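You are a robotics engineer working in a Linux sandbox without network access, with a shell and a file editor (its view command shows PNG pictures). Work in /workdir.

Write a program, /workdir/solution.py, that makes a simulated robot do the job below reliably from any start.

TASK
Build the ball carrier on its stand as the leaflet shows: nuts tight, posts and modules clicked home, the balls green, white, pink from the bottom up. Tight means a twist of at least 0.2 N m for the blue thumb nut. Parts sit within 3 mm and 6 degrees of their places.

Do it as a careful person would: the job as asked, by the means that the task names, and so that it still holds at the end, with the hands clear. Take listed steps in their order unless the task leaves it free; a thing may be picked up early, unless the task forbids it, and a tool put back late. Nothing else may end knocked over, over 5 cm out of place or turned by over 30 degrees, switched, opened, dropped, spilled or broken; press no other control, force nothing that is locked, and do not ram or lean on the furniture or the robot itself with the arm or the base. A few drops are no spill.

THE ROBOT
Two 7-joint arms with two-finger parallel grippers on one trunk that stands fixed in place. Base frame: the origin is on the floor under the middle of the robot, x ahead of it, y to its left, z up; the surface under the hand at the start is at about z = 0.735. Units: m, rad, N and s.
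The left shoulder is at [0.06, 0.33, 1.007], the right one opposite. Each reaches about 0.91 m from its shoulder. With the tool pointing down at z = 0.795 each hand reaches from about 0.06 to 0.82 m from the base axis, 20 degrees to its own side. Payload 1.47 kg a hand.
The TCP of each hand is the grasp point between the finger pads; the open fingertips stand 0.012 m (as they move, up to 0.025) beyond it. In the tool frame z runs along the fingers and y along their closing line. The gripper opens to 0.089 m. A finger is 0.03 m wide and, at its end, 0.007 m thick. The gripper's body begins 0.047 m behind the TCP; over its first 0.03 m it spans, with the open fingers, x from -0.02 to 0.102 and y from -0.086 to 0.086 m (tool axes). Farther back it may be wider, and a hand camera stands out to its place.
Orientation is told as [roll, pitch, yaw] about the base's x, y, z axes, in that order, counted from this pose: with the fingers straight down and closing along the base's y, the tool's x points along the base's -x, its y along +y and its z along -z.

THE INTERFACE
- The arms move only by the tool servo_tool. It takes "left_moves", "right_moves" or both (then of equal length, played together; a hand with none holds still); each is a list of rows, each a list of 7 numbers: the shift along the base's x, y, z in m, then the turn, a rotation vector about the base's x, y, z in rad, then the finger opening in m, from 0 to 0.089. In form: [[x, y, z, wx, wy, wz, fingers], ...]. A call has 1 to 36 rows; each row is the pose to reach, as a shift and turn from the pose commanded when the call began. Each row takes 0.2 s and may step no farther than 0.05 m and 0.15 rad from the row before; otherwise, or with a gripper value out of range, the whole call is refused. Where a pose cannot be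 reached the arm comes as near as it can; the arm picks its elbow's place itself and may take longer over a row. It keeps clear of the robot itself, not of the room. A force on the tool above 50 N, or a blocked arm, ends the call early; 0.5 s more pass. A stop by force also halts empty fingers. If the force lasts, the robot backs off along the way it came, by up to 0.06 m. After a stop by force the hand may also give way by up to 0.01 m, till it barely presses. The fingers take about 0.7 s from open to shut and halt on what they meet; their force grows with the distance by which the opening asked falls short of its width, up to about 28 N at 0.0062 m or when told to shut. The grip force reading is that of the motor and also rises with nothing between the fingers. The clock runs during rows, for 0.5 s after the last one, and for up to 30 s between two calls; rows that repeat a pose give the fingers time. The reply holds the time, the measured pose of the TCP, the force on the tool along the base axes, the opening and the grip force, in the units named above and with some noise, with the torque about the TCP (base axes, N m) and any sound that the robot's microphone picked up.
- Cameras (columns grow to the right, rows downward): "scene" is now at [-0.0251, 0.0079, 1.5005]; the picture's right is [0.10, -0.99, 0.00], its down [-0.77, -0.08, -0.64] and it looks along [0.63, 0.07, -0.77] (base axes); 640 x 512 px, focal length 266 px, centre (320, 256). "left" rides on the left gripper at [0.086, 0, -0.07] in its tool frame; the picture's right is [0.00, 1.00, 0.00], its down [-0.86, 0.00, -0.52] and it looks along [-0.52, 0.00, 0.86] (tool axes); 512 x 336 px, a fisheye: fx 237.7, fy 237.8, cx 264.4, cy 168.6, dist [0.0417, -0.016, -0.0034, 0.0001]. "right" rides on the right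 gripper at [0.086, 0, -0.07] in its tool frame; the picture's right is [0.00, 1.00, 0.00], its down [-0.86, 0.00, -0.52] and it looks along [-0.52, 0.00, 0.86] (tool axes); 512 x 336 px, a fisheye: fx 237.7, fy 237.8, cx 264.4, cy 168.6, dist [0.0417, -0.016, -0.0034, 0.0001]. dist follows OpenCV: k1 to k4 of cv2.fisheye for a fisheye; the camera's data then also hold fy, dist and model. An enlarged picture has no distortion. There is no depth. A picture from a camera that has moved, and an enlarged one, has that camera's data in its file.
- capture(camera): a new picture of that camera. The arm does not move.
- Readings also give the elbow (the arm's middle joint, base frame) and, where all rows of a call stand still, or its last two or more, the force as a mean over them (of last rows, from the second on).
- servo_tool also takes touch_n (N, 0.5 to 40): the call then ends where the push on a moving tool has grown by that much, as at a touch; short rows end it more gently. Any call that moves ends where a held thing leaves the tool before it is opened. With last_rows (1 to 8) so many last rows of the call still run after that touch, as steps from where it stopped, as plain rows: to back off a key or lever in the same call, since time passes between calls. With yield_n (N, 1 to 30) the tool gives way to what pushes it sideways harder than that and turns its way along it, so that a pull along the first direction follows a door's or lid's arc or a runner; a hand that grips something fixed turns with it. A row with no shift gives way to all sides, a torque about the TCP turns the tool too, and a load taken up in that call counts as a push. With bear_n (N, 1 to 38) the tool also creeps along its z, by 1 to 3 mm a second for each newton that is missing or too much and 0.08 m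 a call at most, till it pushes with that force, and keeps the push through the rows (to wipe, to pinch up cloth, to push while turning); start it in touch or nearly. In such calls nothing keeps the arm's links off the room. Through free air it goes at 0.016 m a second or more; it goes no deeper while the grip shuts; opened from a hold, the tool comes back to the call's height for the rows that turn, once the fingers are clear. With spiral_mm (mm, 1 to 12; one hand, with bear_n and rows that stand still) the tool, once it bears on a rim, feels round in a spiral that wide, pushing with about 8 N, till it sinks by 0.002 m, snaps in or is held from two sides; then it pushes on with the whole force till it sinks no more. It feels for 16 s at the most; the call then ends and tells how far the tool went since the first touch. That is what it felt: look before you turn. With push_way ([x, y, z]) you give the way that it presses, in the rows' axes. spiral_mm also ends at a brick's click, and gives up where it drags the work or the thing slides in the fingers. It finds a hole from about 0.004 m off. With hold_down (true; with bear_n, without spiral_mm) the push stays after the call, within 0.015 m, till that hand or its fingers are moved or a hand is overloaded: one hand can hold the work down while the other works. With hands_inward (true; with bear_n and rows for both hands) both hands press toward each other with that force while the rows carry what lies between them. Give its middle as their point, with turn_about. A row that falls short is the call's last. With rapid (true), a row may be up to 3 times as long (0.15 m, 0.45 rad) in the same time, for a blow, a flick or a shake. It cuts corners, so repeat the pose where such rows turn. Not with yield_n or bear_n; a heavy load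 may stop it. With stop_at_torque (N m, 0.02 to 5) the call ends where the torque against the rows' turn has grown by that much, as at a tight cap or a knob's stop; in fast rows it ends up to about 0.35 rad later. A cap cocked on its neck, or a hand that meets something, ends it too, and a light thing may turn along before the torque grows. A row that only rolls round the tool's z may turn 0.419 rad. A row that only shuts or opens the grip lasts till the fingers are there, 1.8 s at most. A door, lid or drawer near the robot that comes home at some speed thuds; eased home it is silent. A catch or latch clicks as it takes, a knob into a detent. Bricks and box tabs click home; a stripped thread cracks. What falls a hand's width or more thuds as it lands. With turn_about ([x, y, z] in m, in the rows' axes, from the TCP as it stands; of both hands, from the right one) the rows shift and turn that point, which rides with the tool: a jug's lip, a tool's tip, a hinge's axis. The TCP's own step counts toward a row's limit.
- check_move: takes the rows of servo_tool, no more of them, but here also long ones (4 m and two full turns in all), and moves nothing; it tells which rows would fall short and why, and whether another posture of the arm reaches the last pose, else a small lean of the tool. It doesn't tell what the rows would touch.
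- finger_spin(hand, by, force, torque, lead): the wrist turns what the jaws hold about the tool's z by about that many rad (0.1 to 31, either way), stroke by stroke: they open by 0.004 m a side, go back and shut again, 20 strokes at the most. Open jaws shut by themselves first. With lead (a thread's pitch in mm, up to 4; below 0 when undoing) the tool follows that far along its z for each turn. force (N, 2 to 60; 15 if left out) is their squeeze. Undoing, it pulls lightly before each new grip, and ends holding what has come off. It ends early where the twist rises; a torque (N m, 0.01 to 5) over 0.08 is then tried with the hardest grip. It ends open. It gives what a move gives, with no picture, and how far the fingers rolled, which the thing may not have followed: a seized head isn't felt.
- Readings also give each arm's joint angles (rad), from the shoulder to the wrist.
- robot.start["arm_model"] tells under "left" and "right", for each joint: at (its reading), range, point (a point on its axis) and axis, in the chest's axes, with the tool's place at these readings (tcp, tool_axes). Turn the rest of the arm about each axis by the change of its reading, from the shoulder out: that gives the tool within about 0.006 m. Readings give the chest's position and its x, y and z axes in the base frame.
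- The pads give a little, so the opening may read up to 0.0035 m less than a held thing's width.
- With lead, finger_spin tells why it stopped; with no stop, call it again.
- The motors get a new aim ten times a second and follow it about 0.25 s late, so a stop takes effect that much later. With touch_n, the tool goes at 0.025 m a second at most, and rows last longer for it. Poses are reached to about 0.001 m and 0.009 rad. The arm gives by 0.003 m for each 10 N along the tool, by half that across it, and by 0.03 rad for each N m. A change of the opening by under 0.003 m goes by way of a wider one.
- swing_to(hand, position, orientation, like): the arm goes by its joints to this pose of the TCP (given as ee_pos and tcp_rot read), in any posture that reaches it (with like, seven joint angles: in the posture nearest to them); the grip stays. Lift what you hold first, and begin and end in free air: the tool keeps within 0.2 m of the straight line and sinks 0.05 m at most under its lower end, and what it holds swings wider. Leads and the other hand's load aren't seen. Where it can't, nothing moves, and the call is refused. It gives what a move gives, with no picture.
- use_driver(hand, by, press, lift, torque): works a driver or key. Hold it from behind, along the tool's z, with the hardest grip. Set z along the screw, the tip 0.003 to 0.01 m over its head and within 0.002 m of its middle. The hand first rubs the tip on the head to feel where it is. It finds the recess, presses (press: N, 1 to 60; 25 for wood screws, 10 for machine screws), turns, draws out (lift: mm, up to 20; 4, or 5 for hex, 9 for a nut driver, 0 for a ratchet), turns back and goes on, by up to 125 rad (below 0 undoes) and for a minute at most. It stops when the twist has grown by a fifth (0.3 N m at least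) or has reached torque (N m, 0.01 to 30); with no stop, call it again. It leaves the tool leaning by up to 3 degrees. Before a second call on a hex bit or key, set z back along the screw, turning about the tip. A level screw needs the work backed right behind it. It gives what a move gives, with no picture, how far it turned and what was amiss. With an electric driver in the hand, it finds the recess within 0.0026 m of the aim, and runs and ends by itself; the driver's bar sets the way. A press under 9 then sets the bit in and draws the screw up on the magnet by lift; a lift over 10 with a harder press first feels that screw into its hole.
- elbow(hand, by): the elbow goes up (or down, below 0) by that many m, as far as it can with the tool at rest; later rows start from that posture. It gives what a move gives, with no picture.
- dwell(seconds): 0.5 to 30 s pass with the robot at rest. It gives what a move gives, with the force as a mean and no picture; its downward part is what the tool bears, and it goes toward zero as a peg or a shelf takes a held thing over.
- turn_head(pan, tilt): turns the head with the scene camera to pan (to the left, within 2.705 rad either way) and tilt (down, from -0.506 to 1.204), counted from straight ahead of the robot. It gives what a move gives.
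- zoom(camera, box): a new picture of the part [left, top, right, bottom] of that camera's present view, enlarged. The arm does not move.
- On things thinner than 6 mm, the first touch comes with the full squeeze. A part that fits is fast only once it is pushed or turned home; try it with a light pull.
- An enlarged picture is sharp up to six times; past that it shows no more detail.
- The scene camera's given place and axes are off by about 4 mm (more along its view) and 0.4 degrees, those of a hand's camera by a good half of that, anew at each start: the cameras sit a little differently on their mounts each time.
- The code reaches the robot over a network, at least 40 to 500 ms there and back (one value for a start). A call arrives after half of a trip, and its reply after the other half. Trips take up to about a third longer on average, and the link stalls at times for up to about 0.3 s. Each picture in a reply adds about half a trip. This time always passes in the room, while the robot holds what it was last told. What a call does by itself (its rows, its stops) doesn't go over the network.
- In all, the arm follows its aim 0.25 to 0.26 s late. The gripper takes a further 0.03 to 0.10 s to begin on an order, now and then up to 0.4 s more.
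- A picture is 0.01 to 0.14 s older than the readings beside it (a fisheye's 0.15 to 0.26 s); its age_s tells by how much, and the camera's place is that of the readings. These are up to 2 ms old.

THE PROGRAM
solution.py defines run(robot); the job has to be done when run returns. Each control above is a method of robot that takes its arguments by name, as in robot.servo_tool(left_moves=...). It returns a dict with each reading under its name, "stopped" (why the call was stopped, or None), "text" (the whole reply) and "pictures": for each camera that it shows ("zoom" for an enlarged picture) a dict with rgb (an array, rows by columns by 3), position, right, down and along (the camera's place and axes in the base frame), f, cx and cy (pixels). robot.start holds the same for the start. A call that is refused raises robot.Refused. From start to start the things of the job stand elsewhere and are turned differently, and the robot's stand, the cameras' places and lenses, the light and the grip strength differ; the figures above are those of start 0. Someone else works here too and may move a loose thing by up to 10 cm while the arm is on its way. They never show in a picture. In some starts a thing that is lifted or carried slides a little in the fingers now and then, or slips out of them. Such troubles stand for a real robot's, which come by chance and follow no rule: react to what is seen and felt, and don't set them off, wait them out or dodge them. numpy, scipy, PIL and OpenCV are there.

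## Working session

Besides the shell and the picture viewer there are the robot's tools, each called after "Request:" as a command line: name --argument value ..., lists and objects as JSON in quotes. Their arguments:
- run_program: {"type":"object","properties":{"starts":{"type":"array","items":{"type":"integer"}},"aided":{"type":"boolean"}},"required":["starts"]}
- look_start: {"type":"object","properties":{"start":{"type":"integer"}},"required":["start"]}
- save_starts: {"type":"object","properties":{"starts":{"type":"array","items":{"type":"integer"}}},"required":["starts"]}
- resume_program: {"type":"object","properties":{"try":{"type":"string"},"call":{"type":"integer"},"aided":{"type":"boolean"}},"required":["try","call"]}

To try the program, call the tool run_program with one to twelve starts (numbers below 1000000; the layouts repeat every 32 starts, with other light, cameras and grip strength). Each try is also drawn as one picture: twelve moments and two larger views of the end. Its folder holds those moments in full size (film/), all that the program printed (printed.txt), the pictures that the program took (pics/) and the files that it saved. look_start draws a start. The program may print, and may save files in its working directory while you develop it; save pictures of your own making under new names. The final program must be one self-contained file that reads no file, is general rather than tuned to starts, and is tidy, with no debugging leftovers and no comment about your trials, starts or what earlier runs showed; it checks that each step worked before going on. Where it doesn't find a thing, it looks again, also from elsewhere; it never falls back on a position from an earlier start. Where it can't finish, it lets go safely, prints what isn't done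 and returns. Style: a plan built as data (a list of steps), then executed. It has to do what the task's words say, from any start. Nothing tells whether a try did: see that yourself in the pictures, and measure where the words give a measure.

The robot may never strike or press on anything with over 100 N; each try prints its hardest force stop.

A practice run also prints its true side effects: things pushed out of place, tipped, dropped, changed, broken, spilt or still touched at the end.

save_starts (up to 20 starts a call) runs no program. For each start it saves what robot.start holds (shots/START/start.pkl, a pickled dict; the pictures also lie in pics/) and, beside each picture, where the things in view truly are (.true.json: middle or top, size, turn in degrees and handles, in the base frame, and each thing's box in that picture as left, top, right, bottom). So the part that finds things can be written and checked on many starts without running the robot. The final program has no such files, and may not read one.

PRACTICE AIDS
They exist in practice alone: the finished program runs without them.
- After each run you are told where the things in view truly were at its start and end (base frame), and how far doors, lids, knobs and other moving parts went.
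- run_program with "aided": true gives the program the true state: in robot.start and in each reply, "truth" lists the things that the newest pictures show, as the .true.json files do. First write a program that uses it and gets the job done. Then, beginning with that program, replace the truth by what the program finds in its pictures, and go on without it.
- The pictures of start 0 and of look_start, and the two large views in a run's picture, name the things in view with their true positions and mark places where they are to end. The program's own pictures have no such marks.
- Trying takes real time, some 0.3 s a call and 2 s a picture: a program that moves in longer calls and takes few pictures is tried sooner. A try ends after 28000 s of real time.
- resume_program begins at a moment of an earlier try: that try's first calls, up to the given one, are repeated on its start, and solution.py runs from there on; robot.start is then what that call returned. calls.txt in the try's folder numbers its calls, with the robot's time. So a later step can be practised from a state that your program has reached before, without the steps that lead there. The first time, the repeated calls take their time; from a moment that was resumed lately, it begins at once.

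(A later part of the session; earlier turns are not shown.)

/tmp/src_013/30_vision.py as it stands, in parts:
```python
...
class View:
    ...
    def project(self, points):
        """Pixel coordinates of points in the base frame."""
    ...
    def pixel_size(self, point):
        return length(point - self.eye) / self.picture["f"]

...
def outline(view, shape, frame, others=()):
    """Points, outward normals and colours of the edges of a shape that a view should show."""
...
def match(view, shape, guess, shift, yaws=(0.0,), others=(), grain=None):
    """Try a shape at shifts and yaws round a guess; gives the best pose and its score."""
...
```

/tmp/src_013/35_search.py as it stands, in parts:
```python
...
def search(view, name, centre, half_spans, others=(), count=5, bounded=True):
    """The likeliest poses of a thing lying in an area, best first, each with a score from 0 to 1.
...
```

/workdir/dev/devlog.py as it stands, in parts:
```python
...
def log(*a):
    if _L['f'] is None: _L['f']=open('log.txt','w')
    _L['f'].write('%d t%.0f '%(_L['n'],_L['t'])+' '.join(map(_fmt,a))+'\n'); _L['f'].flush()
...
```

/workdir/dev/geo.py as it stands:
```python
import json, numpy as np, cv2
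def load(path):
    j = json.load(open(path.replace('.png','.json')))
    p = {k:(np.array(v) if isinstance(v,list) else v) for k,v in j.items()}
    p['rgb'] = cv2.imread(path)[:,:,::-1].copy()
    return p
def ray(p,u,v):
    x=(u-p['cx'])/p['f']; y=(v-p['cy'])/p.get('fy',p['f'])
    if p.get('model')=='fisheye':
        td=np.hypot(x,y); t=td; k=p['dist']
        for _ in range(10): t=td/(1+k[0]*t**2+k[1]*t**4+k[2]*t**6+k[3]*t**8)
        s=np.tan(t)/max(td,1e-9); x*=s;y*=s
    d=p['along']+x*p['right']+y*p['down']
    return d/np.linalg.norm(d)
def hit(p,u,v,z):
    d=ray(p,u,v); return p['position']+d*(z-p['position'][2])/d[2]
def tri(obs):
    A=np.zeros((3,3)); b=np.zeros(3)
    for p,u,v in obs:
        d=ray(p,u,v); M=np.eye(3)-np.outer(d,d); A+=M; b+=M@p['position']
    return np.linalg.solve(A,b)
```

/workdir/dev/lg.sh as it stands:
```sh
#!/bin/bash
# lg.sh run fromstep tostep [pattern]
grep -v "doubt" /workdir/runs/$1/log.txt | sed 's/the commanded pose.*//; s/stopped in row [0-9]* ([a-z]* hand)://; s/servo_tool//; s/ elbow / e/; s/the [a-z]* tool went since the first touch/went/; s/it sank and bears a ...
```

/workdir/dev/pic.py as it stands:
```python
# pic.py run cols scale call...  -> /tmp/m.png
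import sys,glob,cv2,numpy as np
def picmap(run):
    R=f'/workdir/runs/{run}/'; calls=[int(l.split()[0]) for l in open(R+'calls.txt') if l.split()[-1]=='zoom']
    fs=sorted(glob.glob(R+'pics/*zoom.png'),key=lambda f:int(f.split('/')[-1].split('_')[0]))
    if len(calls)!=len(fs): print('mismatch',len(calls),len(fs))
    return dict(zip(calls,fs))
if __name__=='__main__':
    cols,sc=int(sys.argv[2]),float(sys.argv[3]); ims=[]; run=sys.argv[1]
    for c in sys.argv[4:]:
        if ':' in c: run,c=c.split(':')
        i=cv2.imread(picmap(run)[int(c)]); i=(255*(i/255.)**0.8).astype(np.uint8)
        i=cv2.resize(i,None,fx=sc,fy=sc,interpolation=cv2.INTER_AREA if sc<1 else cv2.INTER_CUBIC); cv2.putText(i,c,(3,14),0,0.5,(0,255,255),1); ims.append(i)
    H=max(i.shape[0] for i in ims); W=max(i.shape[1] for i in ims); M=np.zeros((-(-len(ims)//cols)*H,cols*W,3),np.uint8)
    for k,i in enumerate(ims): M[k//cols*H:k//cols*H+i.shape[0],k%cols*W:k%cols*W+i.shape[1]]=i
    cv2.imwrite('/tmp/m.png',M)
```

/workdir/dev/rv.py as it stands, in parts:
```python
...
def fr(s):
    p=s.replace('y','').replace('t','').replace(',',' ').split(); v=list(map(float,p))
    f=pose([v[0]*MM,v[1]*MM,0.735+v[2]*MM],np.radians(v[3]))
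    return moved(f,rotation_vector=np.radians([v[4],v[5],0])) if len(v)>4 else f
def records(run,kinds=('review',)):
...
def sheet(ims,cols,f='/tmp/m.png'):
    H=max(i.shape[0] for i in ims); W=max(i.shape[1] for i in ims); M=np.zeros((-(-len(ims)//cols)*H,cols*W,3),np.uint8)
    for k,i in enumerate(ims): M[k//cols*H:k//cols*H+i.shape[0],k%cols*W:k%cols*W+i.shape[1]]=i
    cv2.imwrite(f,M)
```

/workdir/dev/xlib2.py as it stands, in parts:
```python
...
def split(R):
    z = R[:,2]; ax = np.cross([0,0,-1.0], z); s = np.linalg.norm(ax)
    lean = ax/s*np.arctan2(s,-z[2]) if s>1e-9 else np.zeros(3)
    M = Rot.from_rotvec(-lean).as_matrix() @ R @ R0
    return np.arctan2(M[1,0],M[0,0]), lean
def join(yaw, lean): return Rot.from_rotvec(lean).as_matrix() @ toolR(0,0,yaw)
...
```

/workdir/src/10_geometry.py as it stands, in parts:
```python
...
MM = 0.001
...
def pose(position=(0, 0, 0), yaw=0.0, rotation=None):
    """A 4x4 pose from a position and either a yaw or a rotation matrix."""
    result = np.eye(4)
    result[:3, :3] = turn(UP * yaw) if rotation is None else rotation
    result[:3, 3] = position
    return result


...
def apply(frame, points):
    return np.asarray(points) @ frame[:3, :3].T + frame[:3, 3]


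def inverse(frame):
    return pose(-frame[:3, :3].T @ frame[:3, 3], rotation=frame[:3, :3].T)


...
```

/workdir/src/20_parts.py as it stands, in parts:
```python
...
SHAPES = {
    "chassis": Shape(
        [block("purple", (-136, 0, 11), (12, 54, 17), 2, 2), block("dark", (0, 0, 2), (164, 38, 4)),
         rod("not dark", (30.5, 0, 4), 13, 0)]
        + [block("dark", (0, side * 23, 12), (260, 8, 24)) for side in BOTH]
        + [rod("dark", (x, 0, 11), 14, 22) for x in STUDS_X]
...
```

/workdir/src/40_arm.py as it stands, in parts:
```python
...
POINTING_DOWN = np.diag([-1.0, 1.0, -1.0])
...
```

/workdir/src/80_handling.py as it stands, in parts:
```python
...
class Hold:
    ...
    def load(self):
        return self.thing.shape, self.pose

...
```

View /tmp/m.png

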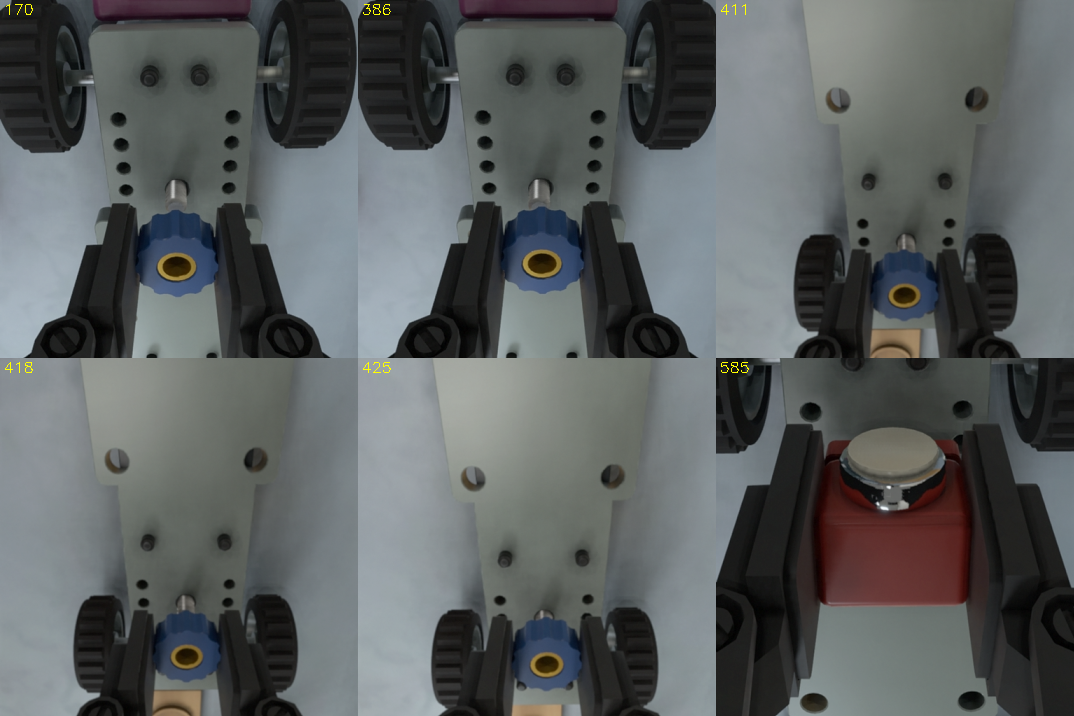

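```bash
cd /workdir && dev/lg.sh 017_start17 5 6 | head -34 | cut -c1-170; grep -A60 "END\|end" runs/017_start17/printed.txt | head -5; cat runs/017_start17/printed.txt
```

```text
397 t986 === STEP 5 nut real 895
401 t993 MOVE nut right 0 0.02 [343.4 242.8 -0.0 y0.2] to None
404 t1004 inspect nut 0.78 [346.3 241.2 0.0 y-0.0] [343.4 242.8 -0.0 y0.2]
407 t1011 closed 25.10 26.00 (16.80) (-0.28 0.18 -0.16) e(5.61 -3.82 0.10)
410 t1018 review [571.8 41.6 80.9 y-90.2 t-0.1,0.0] kept 0.64 [572.3 41.3 80.9 y-90.2 t-0.1,0.0] slid 0.67 [572.1 42.0 81.9 y-90.2 t-0.4,0.7] 25.10
411 t1018 sight deck 0.74 [573.8 107.7 46.0 y-90.1] [572.1 110.5 46.0 y-90.4]
413 t1023 above [574.0 41.4 71.3 y-90.2 t-0.1,0.0] [573.7 41.8 56.0 y-90.1]
414 t1025    >   TOUCH
414 t1025 lowered 12.04 [574.5 41.5 68.0 y-90.2 t-0.1,0.0] (0.00 0.50 -0.40) (0.01 0.00 0.02)
414 t1025 foot False [574.5 41.5 68.0 y-90.2 t-0.1,0.0] [573.7 41.8 56.0 y-90.1]
417 t1029 review [573.7 41.4 81.2 y-90.2 t-0.1,0.0] kept 0.63 [573.5 41.4 81.2 y-90.2 t-0.1,0.0] slid 0.71 [573.4 41.4 81.4 y-90.2 t-0.7,0.1] 25.10
418 t1029 sight deck 0.44 [574.3 105.2 46.0 y-90.5] [573.8 107.7 46.0 y-90.1]
420 t1034 above [573.8 46.5 71.2 y-90.7] [573.8 46.8 55.9 y-90.5]
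421 t1036    >   TOUCH
421 t1036 lowered 12.11 [573.9 46.5 68.0 y-90.7] (-0.40 -1.20 0.10) (0.01 0.01 0.01)
421 t1036 foot False [573.9 46.5 68.0 y-90.7] [573.8 46.8 55.9 y-90.5]
424 t1040 review [574.0 46.9 81.9 y-90.7] kept 0.66 [574.1 47.3 81.9 y-90.7] slid 0.71 [574.0 47.7 82.6 y-90.7 t-0.6,0.5] 25.10
425 t1040 sight deck 0.33 [575.5 107.3 46.0 y-90.5] [574.3 105.2 46.0 y-90.5]
425 t1040 TROUBLE the deck could not be measured
429 t1050 review [346.7 241.6 30.2 y0.1] kept 0.63 [346.0 240.1 30.2 y0.1] slid 0.58 [346.8 240.0 29.4 y0.1 t-0.3,-0.6] 25.10
431 t1054 above [346.7 240.8 13.1 y0.1] [346.3 241.2 0.0 y0.2]
432 t1057    >   TOUCH
432 t1057 lowered -0.01 [346.7 241.5 -0.0 y0.1] (0.80 -0.10 0.50) (0.01 -0.01 0.03)
440 t1071 MOVE nut right 0 1.53 [346.3 241.2 0.0 y0.2] to None
443 t1082 inspect nut 0.79 [346.9 241.7 0.0 y-0.0] [346.3 241.2 0.0 y0.2]
446 t1090 closed 25.10 26.00 (16.40) (0.14 0.25 0.54) e(8.18 -0.32 -1.07)
449 t1097 review [574.1 46.7 81.1 y-90.5 t-0.1,0.1] kept 0.66 [574.5 46.0 81.1 y-90.5 t-0.1,0.1] slid 0.72 [574.3 46.9 82.3 y-90.5 t-0.3,0.9] 25.10
450 t1097 sight deck 0.31 [575.8 107.1 46.0 y-90.4] [574.3 105.2 46.0 y-90.5]
450 t1097 TROUBLE the deck could not be measured
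454 t1107 review [347.2 241.9 30.5 y-0.1 t0.1,0.0] kept 0.58 [346.5 240.3 30.5 y-0.1 t0.1,0.0] slid 0.60 [347.1 240.0 30.1 y-0.1 t-0.4,-1.1] 25.10
456 t1112 above [347.4 241.6 12.6 y-0.1 t0.1,-0.1] [346.9 241.7 0.0 y0.2]
457 t1115    >   TOUCH
457 t1115 lowered 0.10 [347.3 242.4 0.1 y-0.0 t0.1,0.0] (-0.70 0.30 0.10) (0.02 0.03 -0.01)
465 t1128 MOVE nut right 0 1.53 [346.9 241.7 0.0 y0.2] to None
skipped 5 the deck could not be measured
skipped 6 the deck could not be measured
skipped 7 the deck could not be measured
stopped at 8 the deck could not be measured
calls 1005 real 1980 sounds 
```

View /workdir/runs/017_start17/film.png

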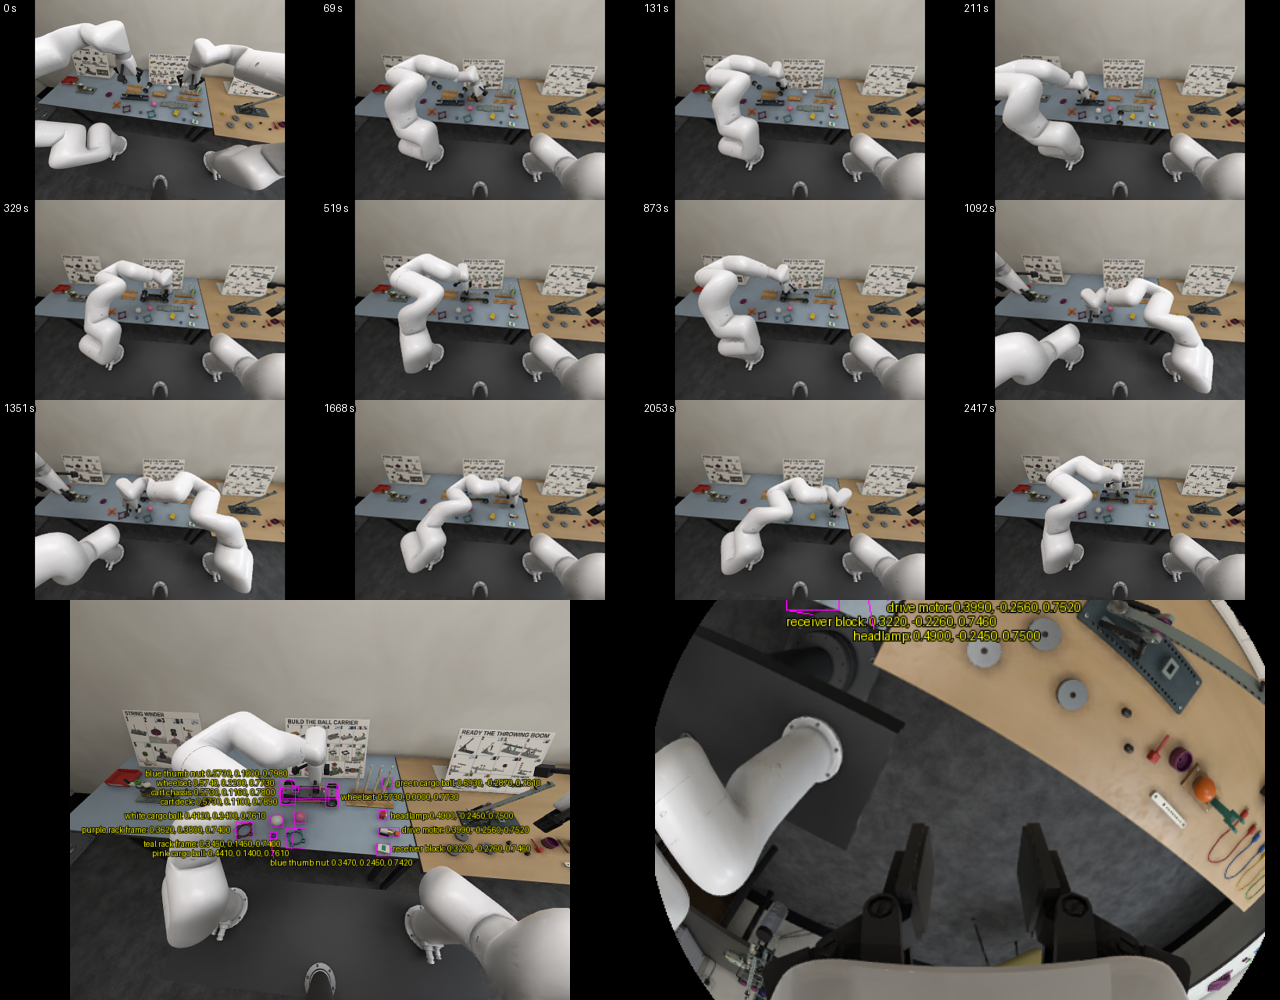

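```bash
cd /workdir && python - <<'E'
import pickle,numpy as np,glob
for s in (17,5,13,1):
    out=[]
    for f in sorted(glob.glob(f'runs/017_start{s}/world*.pkl')):
        w=pickle.load(open(f,'rb')); F=[t[1] for t in w if t[0]=='deck'][0]
        out.append('%.0e'%np.abs(F[:3,:3]@F[:3,:3].T-np.eye(3)).max())
    print(s,out)
E
for r in runs/01[456]_start*; do echo "== $r"; dev/lg.sh $(basename $r) 4 6 'went|spiral|pressed|SANK' | head -6; done 2>/dev/null | cut -c1-200 | head -70; cat dev/rv.py
```

```text
17 ['3e-16', '3e-16', '3e-16', '3e-16', '5e-14', '4e-02', '3e-01', '3e-01', '3e-01']
5 ['2e-16', '0e+00', '0e+00', '0e+00', '4e-14', '8e-11', '8e-11', '2e-08', '6e-08', '5e-07', '2e-06', '5e-06', '1e-05', '4e-05', '1e-04', '4e-04', '3e-02', '9e-02', '2e-01']
13 ['3e-16', '3e-16', '3e-16', '3e-16', '4e-14', '2e-09', '2e-07', '6e-07', '5e-06', '2e-05', '1e-03', '4e-03', '1e-02', '4e-02']
1 ['7e-16', '7e-16', '7e-16', '7e-16', '6e-14', '5e-12', '4e-11', '1e-01', '1e-01']
== runs/014_start5
== runs/015_start5
== runs/016_start5
exec(open('/workdir/dev/common.py').read())
from geo import load
from pic import picmap
import re
def fr(s):
    p=s.replace('y','').replace('t','').replace(',',' ').split(); v=list(map(float,p))
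    f=pose([v[0]*MM,v[1]*MM,0.735+v[2]*MM],np.radians(v[3]))
    return moved(f,rotation_vector=np.radians([v[4],v[5],0])) if len(v)>4 else f
def records(run,kinds=('review',)):
    R=f'/workdir/runs/{run}/'; pm=picmap(run); M={}; out=[]; B={s:View(load(R+f'pics/000_{s}.png')).bench for s in ('left','right')}
    tools={}
    for l in open(R+'arms.txt'):
        m=re.match(r'(\d+) \w+ ([lr]) (\[.*?\]) (\[.*?\]) q.* w (\S+)',l)
        if m: tools[int(m.group(1))]=(pose(eval(m.group(3)),rotation=Rotation.from_euler('xyz',eval(m.group(4))).as_matrix()@POINTING_DOWN),float(m.group(5)))
    for l in open(R+'log.txt'):
        w=l.split()
        if w[2]=='calibrated':
            a=[list(map(float,x.split())) for x in re.findall(r'\(([^)]*)\)',l)]; M[w[3]]=pose(np.array(a[0])*MM,rotation=turn(np.radians(a[1])))
        if w[2]=='MOVE': m=re.search(r'MOVE (.*) (left|right)',l); name,side=m.groups()
        if w[2] in kinds:
            n=int(w[0]); v=View(load(pm[n]),M[side],B[side]); tool,width=tools[max(k for k in tools if k<n)]
            v.jaws=[(jaws_shape(round(width/MM)),tool)]
            out.append(dict(n=n,kind=w[2],name=name,view=v,tool=tool,frames=[fr(s) for s in re.findall(r'\[([^]]*)\]',l)],run=run,line=l))
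    return out
def sheet(ims,cols,f='/tmp/m.png'):
    H=max(i.shape[0] for i in ims); W=max(i.shape[1] for i in ims); M=np.zeros((-(-len(ims)//cols)*H,cols*W,3),np.uint8)
    for k,i in enumerate(ims): M[k//cols*H:k//cols*H+i.shape[0],k%cols*W:k%cols*W+i.shape[1]]=i
    cv2.imwrite(f,M)
```

```bash
cd /workdir && ls runs | tr '\n' ' ' | cut -c1-1500; echo; grep -l "spiral\|went" runs/01[0-6]*/log.txt | head -30; for r in runs/013_start*; do echo "== $r"; dev/lg.sh $(basename $r) 4 6 'went|spiral|pressed|SANK|spun|TROUB' | head -7; done 2>/dev/null | cut -c1-170 | head -60
```

```text
002_start1 003_start0 004_start0 005_start0 006_start0 007_start8 008_start0 008_start1 008_start18 008_start2 009_start11 009_start13 009_start14 009_start15 009_start17 009_start3 009_start4 009_start5 009_start50 009_start6 009_start7 009_start9 010_start11 010_start15 011_start11 011_start5 012_start5 013_start11 013_start17 013_start5 013_start7 014_start5 015_start5 016_start5 017_start0 017_start1 017_start11 017_start13 017_start17 017_start2 017_start3 017_start5 017_start7 017_start9 

runs/011_start11/log.txt
runs/011_start5/log.txt
runs/013_start11/log.txt
runs/013_start7/log.txt
== runs/013_start11
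192 t476 spun 3.71 [621.8 129.2 59.7 y-20.6 t-0.8,-0.6] (-0.40 -0.20 -0.50) (0.00 0.00 0.02) 39.00
193 t535 spun 0.41 [620.3 129.7 56.4 y-20.4 t-0.5,0.1] (-0.10 -0.70 0.30) (-0.01 -0.01 -0.02) 39.80
194 t571 spun -0.20 [622.7 126.6 55.8 y45.2 t-0.1,0.2] (0.20 -0.10 0.30) (-0.02 0.00 0.00) 38.00
216 t676 spun 3.32 [623.1 -10.2 59.3 y-30.9 t0.4,-0.8] (0.10 0.30 0.80) (0.01 0.01 0.01) 38.60
217 t735 spun 1.14 [623.5 -10.5 57.1 y-31.1 t-0.3,0.1] (-0.50 -0.10 -0.30) (-0.04 -0.01 0.01) 38.60
218 t760 spun 1.32 [623.7 -8.9 57.3 y55.6 t-0.4,0.3] (0.00 0.30 0.20) (0.01 0.02 0.00) 39.00
== runs/013_start17
== runs/013_start5
== runs/013_start7
171 t467 spun 11.64 [525.8 132.9 67.8 y39.7 t9.5,-4.4] (-0.60 0.40 0.60) (-0.02 0.04 0.00) 39.50
172 t469 spun 14.73 [527.2 131.6 70.8 y39.8 t9.3,-4.7] (-0.30 -0.30 0.20) (-0.03 -0.03 0.00) 0.00
173 t471 spun 14.74 [527.3 131.7 70.9 y39.8 t9.4,-4.8] (0.10 -0.50 0.10) (0.00 -0.02 -0.03) 0.00
174 t473 spun 14.74 [527.3 131.7 70.9 y39.8 t9.4,-4.8] (0.10 -0.50 -1.10) (0.00 0.00 -0.02) 0.00
175 t476 spun 14.74 [527.3 131.7 70.9 y39.8 t9.4,-4.8] (0.00 -0.20 0.10) (0.02 -0.01 -0.02) 0.00
176 t478 spun 14.74 [527.3 131.7 70.9 y39.8 t9.4,-4.8] (-0.80 0.00 -0.90) (-0.04 -0.01 -0.01) 0.00
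176 t478 TROUBLE the nut did not come tight
```

```bash
cd /workdir && cat > dev/nutstat.py <<'E'
import sys,re,glob,numpy as np
for f in sorted(glob.glob(f'/workdir/runs/{sys.argv[1]}_start*/log.txt')):
    step=None; out=[]
    for l in open(f):
        w=l.split()
        if w[2]=='===': step=int(w[4]); out.append(f'\n  S{step}') if step in (4,5) else None
        if step not in (4,5): continue
        F=[list(map(float,re.sub('[yt,]',' ',s).split())) for s in re.findall(r'\[([^]]*)\]',l)]
        if w[2]=='MOVE': out.append(w[4] if w[3]=='nut' else '')
        if w[2]=='sight': d=F[0]; x=-70 if step==4 else 70; P=np.array(d[:2])+x*np.array([np.cos(np.radians(d[3])),np.sin(np.radians(d[3]))])
        if w[2]=='lowered' and F[0][2]>50: out.append('%s(%.1f,%.1f)'%('*' if float(w[3])<10.1 else '',*(np.array(F[0][:2])-P))+('h%s'%w[3] if float(w[3])<11 else ''))
        if w[2]=='verify': out.append('V(%.1f,%.1f,%.1f)'%(*(np.array(F[0][:2])-P),F[0][2]-56))
        if w[2]=='TROUBLE': out.append('!')
    print(f.split('/')[-2],' '.join(out))
E
python dev/nutstat.py 017
```

```text
017_start0 
  S4 left (0.6,0.0) *(-0.6,0.1)h7.63 V(-1.6,0.9,0.4) 
  S5 left *(0.6,-0.6)h7.51 V(-0.6,1.6,-0.4)
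017_start1 
  S4 left (0.2,-1.1)h10.71 (0.1,0.4) (-0.2,1.6) *(0.0,-2.2)h6.74 V(-0.5,-0.1,-0.1) 
  S5 left (0.1,0.4) *(-0.3,-1.1)h7.60 V(-0.6,0.1,-0.2)
017_start11 
  S4 left (1.0,-0.1)h10.84 *(0.6,-1.0)h9.67 ! ! ! ! ! ! 
  S5 left *(0.3,-0.0)h7.30 V(-0.8,1.6,-0.5)
017_start13 
  S4 left (-0.2,-0.7) (1.0,0.0) (-0.1,1.8) (-0.3,-2.1)h10.83 (0.8,0.8) (1.4,-0.4) (-1.5,0.1)h10.32 (0.0,3.2) (0.5,-3.5) ! left *(-0.8,-1.0)h7.42 V(-1.7,-0.3,-0.2) 
  S5 right (0.1,-0.4) (-0.8,-0.0) (0.5,1.5) *(0.5,-1.4)h7.74 V(-2.5,0.2,0.9)
017_start17 
  S4 left (-0.1,0.1) (0.0,-0.5) (-0.1,1.2) (-0.3,-1.7) (-0.4,-0.3) (1.1,-0.3) (-0.9,0.2) (0.3,3.4) (0.2,-2.8) ! left (0.5,-0.1) (0.6,-0.2) (0.8,1.3) (0.3,-1.5) (0.1,-0.1) (1.5,0.1) (-0.4,0.2) (0.6,3.4) (0.8,-2.4) ! left (-0.0,-0.6) (0.2,-0.3) (0.8,2.0) (-0.1,-1.7) (-0.0,-0.2) (1.2,-0.6) *(-1.0,-1.6)h7.47 V(-0.5,-0.2,0.3) 
  S5 right (0.8,3.8) (0.2,11.3) ! right ! right ! right ! right ! right !
017_start2 
  S4 left (0.3,-0.5)h10.91 (-0.0,-0.3) (1.0,0.7) (0.3,-0.8) (0.3,0.5) (1.7,-0.1) (-0.5,0.2) *(1.1,3.0)h9.55 ! ! ! ! ! ! 
  S5 right ! right ! right ! right ! right ! right !
017_start3 
017_start5 
  S4 left (0.4,0.0) (-1.2,-0.5) (0.4,2.3) (0.2,-1.5) (0.6,0.0) (2.4,-0.1) *(-1.4,-1.5)h7.36 V(-1.3,-0.2,0.7) 
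  S5 left ! ! ! ! ! !
017_start7 
017_start9 
  S4 left (0.4,0.0)h10.91 (0.3,-1.1) (0.3,1.4) (0.9,-0.9) (0.3,-0.3) (1.5,-0.2) *(-1.4,-0.2)h7.11 V(-1.3,0.7,-0.1) 
  S5 right (0.6,-0.6) *(-0.5,-0.5)h7.41 V(-1.5,1.0,0.2)
```

```bash
cd /workdir && for r in 011_start11 011_start5 013_start11 013_start7; do echo "== $r"; grep -E "STEP|went|spiral|pressed" runs/$r/log.txt | sed 's/the commanded pose.*//; s/stopped in row [0-9]* ([a-z]* hand)://; s/servo_tool//' | cut -c1-230 | grep -B1 -A1 went | grep -v '^--'; done; dev/lg.sh 013_start7 4 5 | head -20
```

```text
== 011_start11
59 t169    >  the left tool went since the first touch: [-0.0001, 0.0001, -0.0063] /  it sank and bears again, or is held from two sides; 
59 t169 pressed 2.38 [622.3 61.9 24.3 y-90.9 t1.0,0.0] (1.30 -0.40 0.10) (0.12 0.00 -0.01)
== 011_start5
60 t197    >  the left tool went since the first touch: [-0.0002, 0.0001, -0.0002] /  it sank and bears again, or is held from two sides; 
60 t197 pressed 0.60 [522.5 10.0 22.6 y-90.1 t0.1,0.2] (0.30 0.00 0.90) (0.09 -0.03 -0.05)
139 t354    >  the right tool went since the first touch: [-0.0025, 0.0031, -0.0219] /  it sank and bears again, or is held from two sides; 
139 t354 pressed 0.23 [523.0 14.0 46.2 y-89.8 t-0.0,0.3] (0.60 0.20 1.10) (-0.08 -0.03 -0.04)
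== 013_start11
121 t284 === STEP 2 wheelset real 285
143 t326    >  the left tool went since the first touch: [0.0007, -0.0008, -0.008] /  it sank and bears again, or is held from two sides
143 t326 pressed -7.19 [621.5 -50.4 3.3 y-90.3 t-0.6,0.5] (-0.80 0.80 1.70) (-0.01 0.06 0.06)
221 t763 === STEP 6 headlamp real 764
239 t803    >  the left tool went since the first touch: [0.0019, 0.0079, -0.0168] /  it sank and bears again, or is held from two sides
239 t803 pressed -17.98 [626.1 180.9 38.6 y-92.3 t-6.4,0.0] (1.00 -0.10 2.90) (0.03 -0.02 0.05)
243 t810 === STEP 7 motor real 820
266 t858    >  the right tool went since the first touch: [-0.0002, -0.0101, -0.0149] /  it sank and bears again, or is held from two sides
266 t858 pressed -14.83 [623.2 -59.8 40.9 y-89.0 t0.2,-1.1] (0.00 0.30 2.20) (-0.12 0.06 0.02)
270 t865 === STEP 8 battery real 872
290 t919    >  the left tool went since the first touch: [0.0009, 0.0001, -0.0048] /  it sank and bears again, or is held from two sides
290 t919 pressed -4.75 [622.1 21.8 51.2 y-89.7 t-0.2,0.5] (0.10 0.20 -0.50) (0.02 -0.05 0.01)
294 t926 === STEP 9 receiver real 944
314 t969    >  the left tool went since the first touch: [-0.0001, 0.0, -0.0052] / heard: snap /  it sank and bears again, or is held from two sides heard: snap
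314 t969 pressed -4.45 [621.5 22.7 75.5 y-89.4 t0.1,0.1] (0.30 0.10 0.60) (0.01 0.02 -0.03)
318 t976 === STEP 10 post real 995
340 t1021    >  the right tool went since the first touch: [-0.0016, 0.0, -0.0072] / heard: snap /  it sank and bears again, or is held from two sides heard: snap
340 t1021 pressed -5.71 [597.1 105.4 50.3 y-89.0 t0.4,-0.7] (-0.30 -0.20 0.90) (0.01 0.08 0.06)
344 t1027 === STEP 11 post real 1041
366 t1087    >  the right tool went since the first touch: [0.0019, 0.0011, -0.002]
366 t1087 pressed 6.99 [649.7 107.3 63.0 y-90.1 t0.6,-0.5] (0.20 1.30 7.80) (0.13 0.00 0.01)
378 t1118    >  the right tool went since the first touch: [0.0022, 0.0016, -0.0021]
378 t1118 pressed 5.19 [650.9 108.5 61.2 y-90.3 t0.4,-0.7] (0.70 -0.20 7.40) (0.09 -0.05 -0.02)
386 t1144    >  the right tool went since the first touch: [-0.0021, -0.0006, -0.0017]
386 t1144 pressed 3.50 [645.9 105.5 59.5 y-88.8 t-0.1,-0.3] (1.30 0.80 8.10) (-0.07 -0.08 0.00)
390 t1150 === STEP 12 post real 1173
415 t1214    >  the right tool went since the first touch: [0.0019, 0.0005, -0.0025]
415 t1214 pressed 7.18 [597.2 55.3 63.2 y-90.3 t0.4,-0.1] (-1.10 1.10 7.90) (0.13 0.13 -0.01)
445 t1294    >  the right tool went since the first touch: [0.0021, 0.0004, -0.0021]
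445 t1294 pressed 9.85 [598.1 56.1 65.9 y-89.9 t0.8,0.2] (-1.40 0.20 7.70) (0.09 0.20 0.01)
457 t1325    >  the right tool went since the first touch: [0.0018, 0.0001, -0.0021]
457 t1325 pressed 7.72 [598.6 54.6 63.7 y-90.5 t0.4,-0.2] (-2.10 1.00 8.10) (0.13 0.13 -0.01)
469 t1357    >  the right tool went since the first touch: [0.0021, -0.0018, -0.0022]
469 t1357 pressed 9.70 [597.1 53.5 65.7 y-90.8 t0.7,0.5] (-1.00 0.00 8.00) (0.07 0.25 -0.01)
505 t1450    >  the right tool went since the first touch: [0.0003, 0.0011, -0.0023]
505 t1450 pressed 6.61 [686.0 -214.9 21.4 y89.7 t0.2,-0.5] (-0.50 -0.80 7.70) (-0.02 0.05 -0.05)
532 t1516    >  the right tool went since the first touch: [-0.0025, -0.0022, -0.0018]
532 t1516 pressed -0.96 [594.9 51.3 55.0 y-88.7 t0.1,-0.4] (1.00 -0.40 8.20) (-0.05 -0.03 -0.04)
536 t1524 === STEP 13 post real 1542
559 t1569    >  the right tool went since the first touch: [0.0008, -0.0007, -0.0077] / heard: snap /  it sank and bears again, or is held from two sides heard: snap
559 t1569 pressed -6.24 [648.3 53.1 49.8 y-89.8 t-0.0,0.1] (-0.40 0.00 0.10) (-0.01 -0.05 -0.02)
== 013_start7
32 t110 === STEP 0 chassis real 124
86 t249    >  the left tool went since the first touch: [0.0003, 0.0, -0.0014]
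86 t249 pressed -1.42 [522.2 59.3 20.5 y-88.9 t0.3,0.5] (-4.30 -3.30 6.70) (0.10 -0.09 -0.62)
153 t368 === STEP 4 nut real 355
157 t378 MOVE nut right 0 0.00 [350.5 275.7 -0.0 y-0.5] to None
159 t387 inspect nut 0.72 [353.8 276.5 -0.0 y-0.0] [350.5 275.7 -0.0 y-0.5]
163 t393 closed 25.30 25.60 (20.80) (0.00 0.30 0.70) (0.24 1.18 0.23) (0.06 -0.11 0.24) e(-85.20 41.79 -39.74)
166 t399 review [521.6 128.4 81.7 y-89.7 t-0.1,-0.1] kept 0.43 [521.9 128.2 81.7 y-89.7 t-0.0,-0.1] slid 0.64 [521.8 125.3 79.3 y-89.7 t-6.0,-0.2] 25.30 e(-84.36 94.09 -67.20)
167 t399 sight deck 0.73 [524.5 60.3 46.0 y-89.4] [522.2 59.1 46.0 y-89.7]
169 t403 above [524.0 130.3 71.0 y-89.6 t0.1,-0.1] [523.9 130.3 56.0 y-89.4]
170 t404    >   TOUCH
170 t404 lowered 9.48 [523.9 130.6 65.5 y-89.6 t0.1,-0.1] (-0.20 0.10 0.00) (0.00 0.01 0.01)
171 t467    > finger_spin fingers rolled: 19.722 / strokes: 7
171 t467 spun 11.64 [525.8 132.9 67.8 y39.7 t9.5,-4.4] (-0.60 0.40 0.60) (-0.02 0.04 0.00) 39.50
172 t469    > finger_spin fingers rolled: 0.0 / strokes: 0 / stopped: the jaws are shut, and hold nothing
172 t469 spun 14.73 [527.2 131.6 70.8 y39.8 t9.3,-4.7] (-0.30 -0.30 0.20) (-0.03 -0.03 0.00) 0.00
173 t471    > finger_spin fingers rolled: 0.0 / strokes: 0 / stopped: the jaws are shut, and hold nothing
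173 t471 spun 14.74 [527.3 131.7 70.9 y39.8 t9.4,-4.8] (0.10 -0.50 0.10) (0.00 -0.02 -0.03) 0.00
174 t473    > finger_spin fingers rolled: 0.0 / strokes: 0 / stopped: the jaws are shut, and hold nothing
174 t473 spun 14.74 [527.3 131.7 70.9 y39.8 t9.4,-4.8] (0.10 -0.50 -1.10) (0.00 0.00 -0.02) 0.00
175 t476    > finger_spin fingers rolled: 0.0 / strokes: 0 / stopped: the jaws are shut, and hold nothing
175 t476 spun 14.74 [527.3 131.7 70.9 y39.8 t9.4,-4.8] (0.00 -0.20 0.10) (0.02 -0.01 -0.02) 0.00
176 t478    > finger_spin fingers rolled: 0.0 / strokes: 0 / stopped: the jaws are shut, and hold nothing
```

```bash
cd /workdir && dev/lg.sh 017_start11 4 5 | head -24; dev/lg.sh 017_start2 4 5 | grep -A12 "lowered 9.55"; dev/lg.sh 017_start2 5 6 | head -12
```

```text
180 t369 === STEP 4 nut real 334
184 t376 MOVE nut left 0 0.00 [403.2 -205.2 -0.0 y0.5] to None
187 t386 inspect nut 0.74 [404.3 -204.4 0.0 y0.0] [403.2 -205.2 -0.0 y0.5]
190 t391 closed 24.80 26.00 (13.60) (-1.35 0.45 0.24) e(5.00 2.95 1.73)
194 t403 review [620.1 128.9 83.1 y-89.9] kept 0.56 [619.2 127.4 83.1 y-89.9 t-0.0,-0.0] slid 0.69 [619.4 128.8 84.7 y-89.9 t-0.3,-0.8] 24.80
195 t403 sight deck 0.85 [621.8 60.4 46.0 y-89.8] [622.5 58.9 46.0 y-89.9]
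197 t406 above [622.1 130.8 71.7 y-89.9 t-0.0,0.1] [621.5 130.4 56.0 y-89.8]
198 t408    >   TOUCH
198 t408 lowered 10.84 [622.6 130.3 66.8 y-89.9 t-0.0,-0.0] (0.60 -0.10 0.70) (-0.03 0.03 0.00)
198 t408 foot False [622.6 130.3 66.8 y-89.9 t-0.0,-0.0] [621.5 130.4 56.0 y-89.8]
201 t412 review [620.8 130.3 81.4 y-89.9 t-0.0,-0.0] kept 0.56 [620.6 130.3 81.5 y-89.9 t-0.1,-0.1] slid 0.62 [620.7 131.5 82.8 y-89.9 t-0.4,-0.3] 24.80
202 t412 sight deck 0.80 [621.6 60.1 46.0 y-90.0] [621.8 60.4 46.0 y-89.8]
204 t415 above [621.3 128.7 70.7 y-89.9 t-0.1,0.0] [621.6 130.1 56.0 y-90.0]
205 t416    >   TOUCH
205 t416 lowered 9.67 [622.2 129.1 65.7 y-89.9 t-0.1,0.0] (-0.80 -0.60 -1.40) (0.00 0.02 -0.02)
206 t438    > finger_spin fingers rolled: 5.061 / strokes: 2 / stopped: the grip shut on nothing
206 t438 spun 10.46 [624.9 141.5 66.5 y159.6 t0.5,-0.4] (0.90 1.20 0.30) 15.20
206 t438 TROUBLE the nut did not come tight
228 t484 TROUBLE the nut is nowhere to be seen
250 t528 TROUBLE the nut is nowhere to be seen
272 t572 TROUBLE the nut is nowhere to be seen
294 t614 TROUBLE the nut is nowhere to be seen
316 t659 TROUBLE the nut is nowhere to be seen
219 t423 lowered 9.55 [574.7 182.6 65.5 y-91.0] (0.30 1.00 0.00) (-0.02 -0.02 0.02)
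220 t445    > finger_spin fingers rolled: 5.236 / strokes: 2 / stopped: the grip shut on nothing
220 t445 spun 9.65 [573.4 192.9 65.6 y148.6 t0.1,0.0] (0.90 0.00 -0.40) 15.20
220 t445 TROUBLE the nut did not come tight
242 t492 TROUBLE the nut is nowhere to be seen
264 t538 TROUBLE the nut is nowhere to be seen
286 t583 TROUBLE the nut is nowhere to be seen
308 t629 TROUBLE the nut is nowhere to be seen
330 t671 TROUBLE the nut is nowhere to be seen
332 t674 === STEP 5 nut real 572
336 t677 MOVE nut right -20 4.30 [631.9 -78.2 -0.0 y-0.0] to [432.4 98.9 0.0 y0.0]
339 t699 inspect nut 0.69 [633.7 -81.2 0.0 y-0.0] [631.9 -78.2 -0.0 y-0.0]
342 t704 closed 32.10 26.00 (28.10) (-0.62 -0.88 1.11) e(-19.36 32.12 -4.52)
342 t704 TROUBLE the jaws did not close on the nut
348 t713 MOVE nut right -20 5.69 [633.7 -81.2 0.0 y-0.0] to [432.4 98.9 0.0 y0.0]
351 t738 inspect nut 0.71 [634.0 -81.0 0.0 y-0.0] [633.7 -81.2 0.0 y-0.0]
354 t743 closed 32.10 26.00 (27.80) (-0.85 -0.10 0.01) e(-19.40 34.87 -6.79)
354 t743 TROUBLE the jaws did not close on the nut
360 t752 MOVE nut right -20 5.95 [634.0 -81.0 0.0 y-0.0] to [432.4 98.9 0.0 y0.0]
363 t778 inspect nut 0.70 [633.6 -80.8 0.0 y-0.0] [634.0 -81.0 0.0 y-0.0]
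366 t784 closed 32.00 26.00 (27.30) (-0.49 0.08 -0.69) e(-17.21 35.58 -4.90)
```

```bash
cd /workdir && cat > dev/revstat.py <<'E'
import sys,re,glob,numpy as np,collections
exec(open('/workdir/dev/rv.py').read())
D=collections.defaultdict(list)
for R in sorted(glob.glob(f'/workdir/runs/{sys.argv[1]}_start*')):
    tools={}
    for l in open(R+'/arms.txt'):
        m=re.match(r'(\d+) \w+ ([lr]) (\[.*?\]) (\[.*?\]) q.* w (\S+)',l)
        if m: tools[int(m.group(1))]=pose(eval(m.group(3)),rotation=Rotation.from_euler('xyz',eval(m.group(4))).as_matrix()@POINTING_DOWN)
    first=False
    for l in open(R+'/log.txt'):
        w=l.split()
        if w[2]=='MOVE': name,side,lean=re.search(r'MOVE (.*) (left|right) (\S+)',l).groups(); first=True
        if w[2]=='review' and first:
            first=False; n=int(w[0]); T=tools[max(k for k in tools if k<n)]
            F=[fr(s) for s in re.findall(r'\[([^]]*)\]',l)]
            c=apply(inverse(F[0]),T[:3,3]+T[:3,2]*0.012)
            d=(apply(F[1],c)-apply(F[0],c))@T[:3,:3]/MM
            if lean=='0': D[name].append((R.split('start')[1]+side[0],d[0],d[1]))
for k,v in D.items():
    a=np.array([x[1:] for x in v]); print(k,len(v),'median',np.round(np.median(a,0),2),'sd',np.round(a.std(0),2))
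    if k in('nut','post'): print('   ',' '.join('%s(%.1f,%.1f)'%x for x in v))
E
python dev/revstat.py 017; grep -h calibrated runs/017_start*/log.txt | cut -c1-120
```

```text
deck 9 median [ 0.03 -0.27] sd [1.39 0.92]
nut 24 median [-1.15 -0.69] sd [1.03 0.83]
    0l(-0.0,-0.7) 0l(-2.4,-0.5) 0l(-1.6,-0.5) 1l(0.2,-1.5) 1l(0.4,-1.4) 11l(-1.5,-0.9) 11l(0.4,-0.7) 13l(-2.8,-1.3) 13l(-2.0,-1.3) 13r(-1.3,0.4) 17l(-1.9,-1.5) 17l(-2.3,-1.8) 17l(-1.7,-1.3) 17r(-0.3,0.5) 17r(-0.7,0.4) 17r(-1.0,0.3) 17r(-0.2,0.3) 17r(-0.8,0.3) 17r(-1.4,0.7) 2l(-1.3,-0.7) 5l(-1.7,-1.1) 9l(0.2,1.0) 9l(1.0,0.5) 9r(0.3,-0.9)
purple frame 6 median [-1.53  0.25] sd [1.26 0.59]
chassis 8 median [-0.41 -1.01] sd [0.24 0.72]
wheelset 19 median [-0.46  0.11] sd [0.88 0.68]
headlamp 16 median [ 0.42 -0.02] sd [1.29 1.18]
motor 16 median [-0.65  0.11] sd [1.01 0.68]
battery 27 median [-0.17 -1.18] sd [0.92 0.97]
receiver 7 median [-0.16 -0.11] sd [1.63 0.52]
teal frame 5 median [0.34 0.42] sd [1.53 0.61]
post 6 median [-1.45 -0.1 ] sd [0.86 0.52]
    11r(-1.8,-0.9) 5r(-1.3,-0.1) 5r(-1.6,-0.1) 5r(-1.1,0.7) 5r(-1.9,-0.0) 9r(0.7,-0.7)
cross 1 median [1.26 0.87] sd [0. 0.]
18 t51 calibrated right 4 0.99 (-2.86 -2.68 1.71) (-0.04 0.03 0.07) [527.6 -42.3 0.0 y-90.7]
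30 t81 calibrated left 4 0.99 (0.73 -0.91 2.95) (0.28 0.11 -0.05) [525.9 -43.4 0.0 y-90.6]
17 t48 calibrated right 4 0.99 (-0.14 -2.33 0.21) (0.07 0.01 0.07) [505.6 9.8 0.0 y-85.5]
29 t75 calibrated left 4 0.99 (-0.12 1.69 -1.37) (-0.18 -0.31 0.05) [504.3 10.6 -0.0 y-85.6]
18 t50 calibrated right 4 0.98 (-1.15 -3.22 -3.01) (-0.14 0.10 0.20) [512.4 -66.2 -0.0 y-89.9]
30 t78 calibrated left 4 0.97 (-1.02 0.68 3.81) (-0.24 -0.14 0.08) [512.4 -65.1 0.0 y-89.9]
18 t47 calibrated right 4 0.99 (-2.23 2.18 4.02) (0.10 -0.09 -0.10) [462.5 -6.4 0.0 y-97.8]
30 t72 calibrated left 4 0.95 (-0.89 -2.33 4.65) (0.23 -0.37 0.03) [461.0 -5.9 0.0 y-97.8]
17 t53 calibrated right 4 0.99 (-2.62 1.27 -4.86) (-0.37 -0.12 0.05) [469.5 -47.8 0.0 y-88.9]
29 t86 calibrated left 4 0.99 (-0.47 0.67 -0.15) (0.02 0.27 0.17) [467.9 -46.9 -0.0 y-88.9]
18 t51 calibrated right 4 0.99 (-1.56 -0.21 -3.11) (-0.20 0.06 0.11) [467.8 -71.6 -0.0 y-88.4]
30 t77 calibrated left 4 0.98 (-1.42 0.48 0.63) (0.02 -0.01 0.02) [466.4 -71.3 0.0 y-88.4]
18 t49 calibrated right 4 0.98 (0.38 0.63 -2.44) (0.03 0.05 0.09) [428.0 -100.6 -0.0 y-92.0]
30 t76 calibrated left 4 0.98 (1.26 1.65 1.37) (-0.16 0.36 0.23) [426.9 -99.5 0.0 y-92.0]
18 t52 calibrated right 4 0.98 (0.24 -0.88 7.66) (0.05 -0.02 -0.22) [428.7 -150.4 -0.0 y-91.9]
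30 t80 calibrated left 4 0.99 (-3.91 -0.92 0.44) (-0.16 0.20 -0.14) [427.3 -150.1 0.0 y-91.9]
18 t50 calibrated right 4 0.99 (-0.99 0.29 3.36) (0.01 0.13 -0.31) [395.8 -135.2 -0.0 y-89.7]
29 t75 calibrated left 4 0.98 (1.18 -0.74 -4.39) (0.08 0.08 -0.28) [393.9 -135.3 -0.0 y-89.8]
18 t55 calibrated right 4 0.98 (-0.24 -1.27 -3.67) (-0.50 -0.18 0.29) [473.9 -70.8 0.0 y-91.8]
29 t88 calibrated left 4 0.99 (-0.88 -2.66 -3.61) (-0.45 -0.29 -0.04) [475.2 -70.2 0.0 y-91.9]
```

```bash
cd /workdir && cat dev/common.py | head -60; cat > /tmp/a.py <<'E'
exec(open('/workdir/dev/rv.py').read())
ims=[]
for run in ('017_start17','017_start13','017_start9'):
    R=[r for r in records(run,('review','inspect')) if r['name']=='nut'][:2]
    for r in R:
        f=r['frames'][1] if r['kind']=='review' else r['frames'][0]
        v=r['view']; im=(255*(v.picture['rgb']/255.)**0.7).astype(np.uint8)[...,::-1].copy()
        c=v.project(apply(f,[0,0,0.009])); rad=0.021/v.pixel_size(f[:3,3]); k=360/(2*rad)
        M=np.float32([[k,0,180-k*(c[0]-.5)],[0,k,180-k*(c[1]-.5)]]); im=cv2.warpAffine(im,M,(360,360),flags=cv2.INTER_CUBIC)
        p,n,col=outline(v,SHAPES['nut'],f)
        for q in v.project(p): cv2.circle(im,tuple(int(x) for x in (q-c)*k+180),1,(0,0,255),-1)
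        ims.append(im)
sheet([ims[i] for i in (0,2,4,1,3,5)],3)
E
python /tmp/a.py
```

```text
import glob, pickle, sys, inspect
for f in sorted(glob.glob('/workdir/src/*.py')): exec(compile(open(f).read(),f,'exec'))
exec(open('/workdir/dev/models.py').read())
sys.path.insert(0,'/workdir/dev')
from orth import pack
np.set_printoptions(precision=2,suppress=True,linewidth=200)
def draw(view,shape,frame,others=(),scale=1.0,reach=1.5,im=None):
    if im is None: im=(255*(view.picture['rgb'][:,:,::-1]/255.)**0.75).astype(np.uint8)
    im=cv2.resize(im,None,fx=scale,fy=scale,interpolation=cv2.INTER_AREA if scale<1 else cv2.INTER_CUBIC)
    P,N,C=outline(view,shape,frame,others)
    if len(P):
        o,w=edge_offsets(view,P,N,C,reach*MM)
        for (u,v),oo,ww in zip((view.project(P)*scale-0.5),o,w):
            cv2.circle(im,(int(u*8),int(v*8)),8,(0,255,0) if ww>0.5 and abs(oo)<max(0.5*MM,view.pixel_size(P[0])) else (0,0,255),-1,cv2.LINE_AA,3)
    return im
def fitdims(views,builder,frame,names,freedom=LYING,reaches=(3,2,1.2,1,1),pitch=2.5,**init):
    d={k:v.default for k,v in inspect.signature(builder).parameters.items()}; d.update(init); d0=dict(d)
    frames=frame if isinstance(frame,list) else [frame]; groups=views if isinstance(frame,list) else [views]
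    for reach in reaches:
        sh=Shape(builder(**d),pitch); alts=[Shape(builder(**{**d,k:d[k]+1e-5}),pitch) for k in names]
        R=[];O=[];W=[]
        for gi,(vs,fr) in enumerate(zip(groups,frames)):
          for v in vs:
            P,N,C=outline(v,sh,fr)
            if not len(P): continue
            o,w=edge_offsets(v,P,N,C,reach*MM)
            cores=apply(fr,sh.edges[0]); rr=sh.edges[4]
            idx=np.array([np.argmin(length(cores+rr[:,None]*n-p)) for p,n in zip(P,N)])
            cols=[(dot((a.edges[0]-sh.edges[0])[idx]@fr[:3,:3].T,N)+(a.edges[4]-rr)[idx])/1e-8 if len(a.edges[0])==len(rr) else np.zeros(len(P)) for a in alts]
            Jp=np.zeros((len(P),6*len(frames))); Jp[:,6*gi:6*gi+6]=np.hstack([N,np.cross(P-fr[:3,3],N)])
            R.append(np.hstack([Jp,np.array(cols).T.reshape(len(P),-1)]));O.append(o);W.append(w)
        R,O,W=map(np.concatenate,(R,O,W))
        st=robust_step(R,O,W,max(reach/2,0.5)*MM,[*freedom]*len(frames)+[3*MM]*len(names),np.r_[np.zeros(6*len(frames)),[(d[k]-d0[k])*MM for k in names]])
        frames=[moved(fr,st[6*i:6*i+3],st[6*i+3:6*i+6]) for i,fr in enumerate(frames)]
        for k,s in zip(names,st[6*len(frames):]): d[k]+=s/MM
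    res=O-R@st; ok=(W>0.5)&(abs(res)<0.5*MM)
    print(builder.__name__,{k:round(float(d[k]),2) for k in names},'inl %.2f rms %.3f'%(ok.mean(),res[ok].std()/MM),[(f[:3,3]*1000,round(np.degrees(yaw_of(f)),1)) for f in frames])
    return Shape(builder(**d),pitch),(frames if isinstance(frame,list) else frames[0])
def show_mount(m): return m[:3,3]*1000, np.degrees(turn_between(np.eye(4),m))
```

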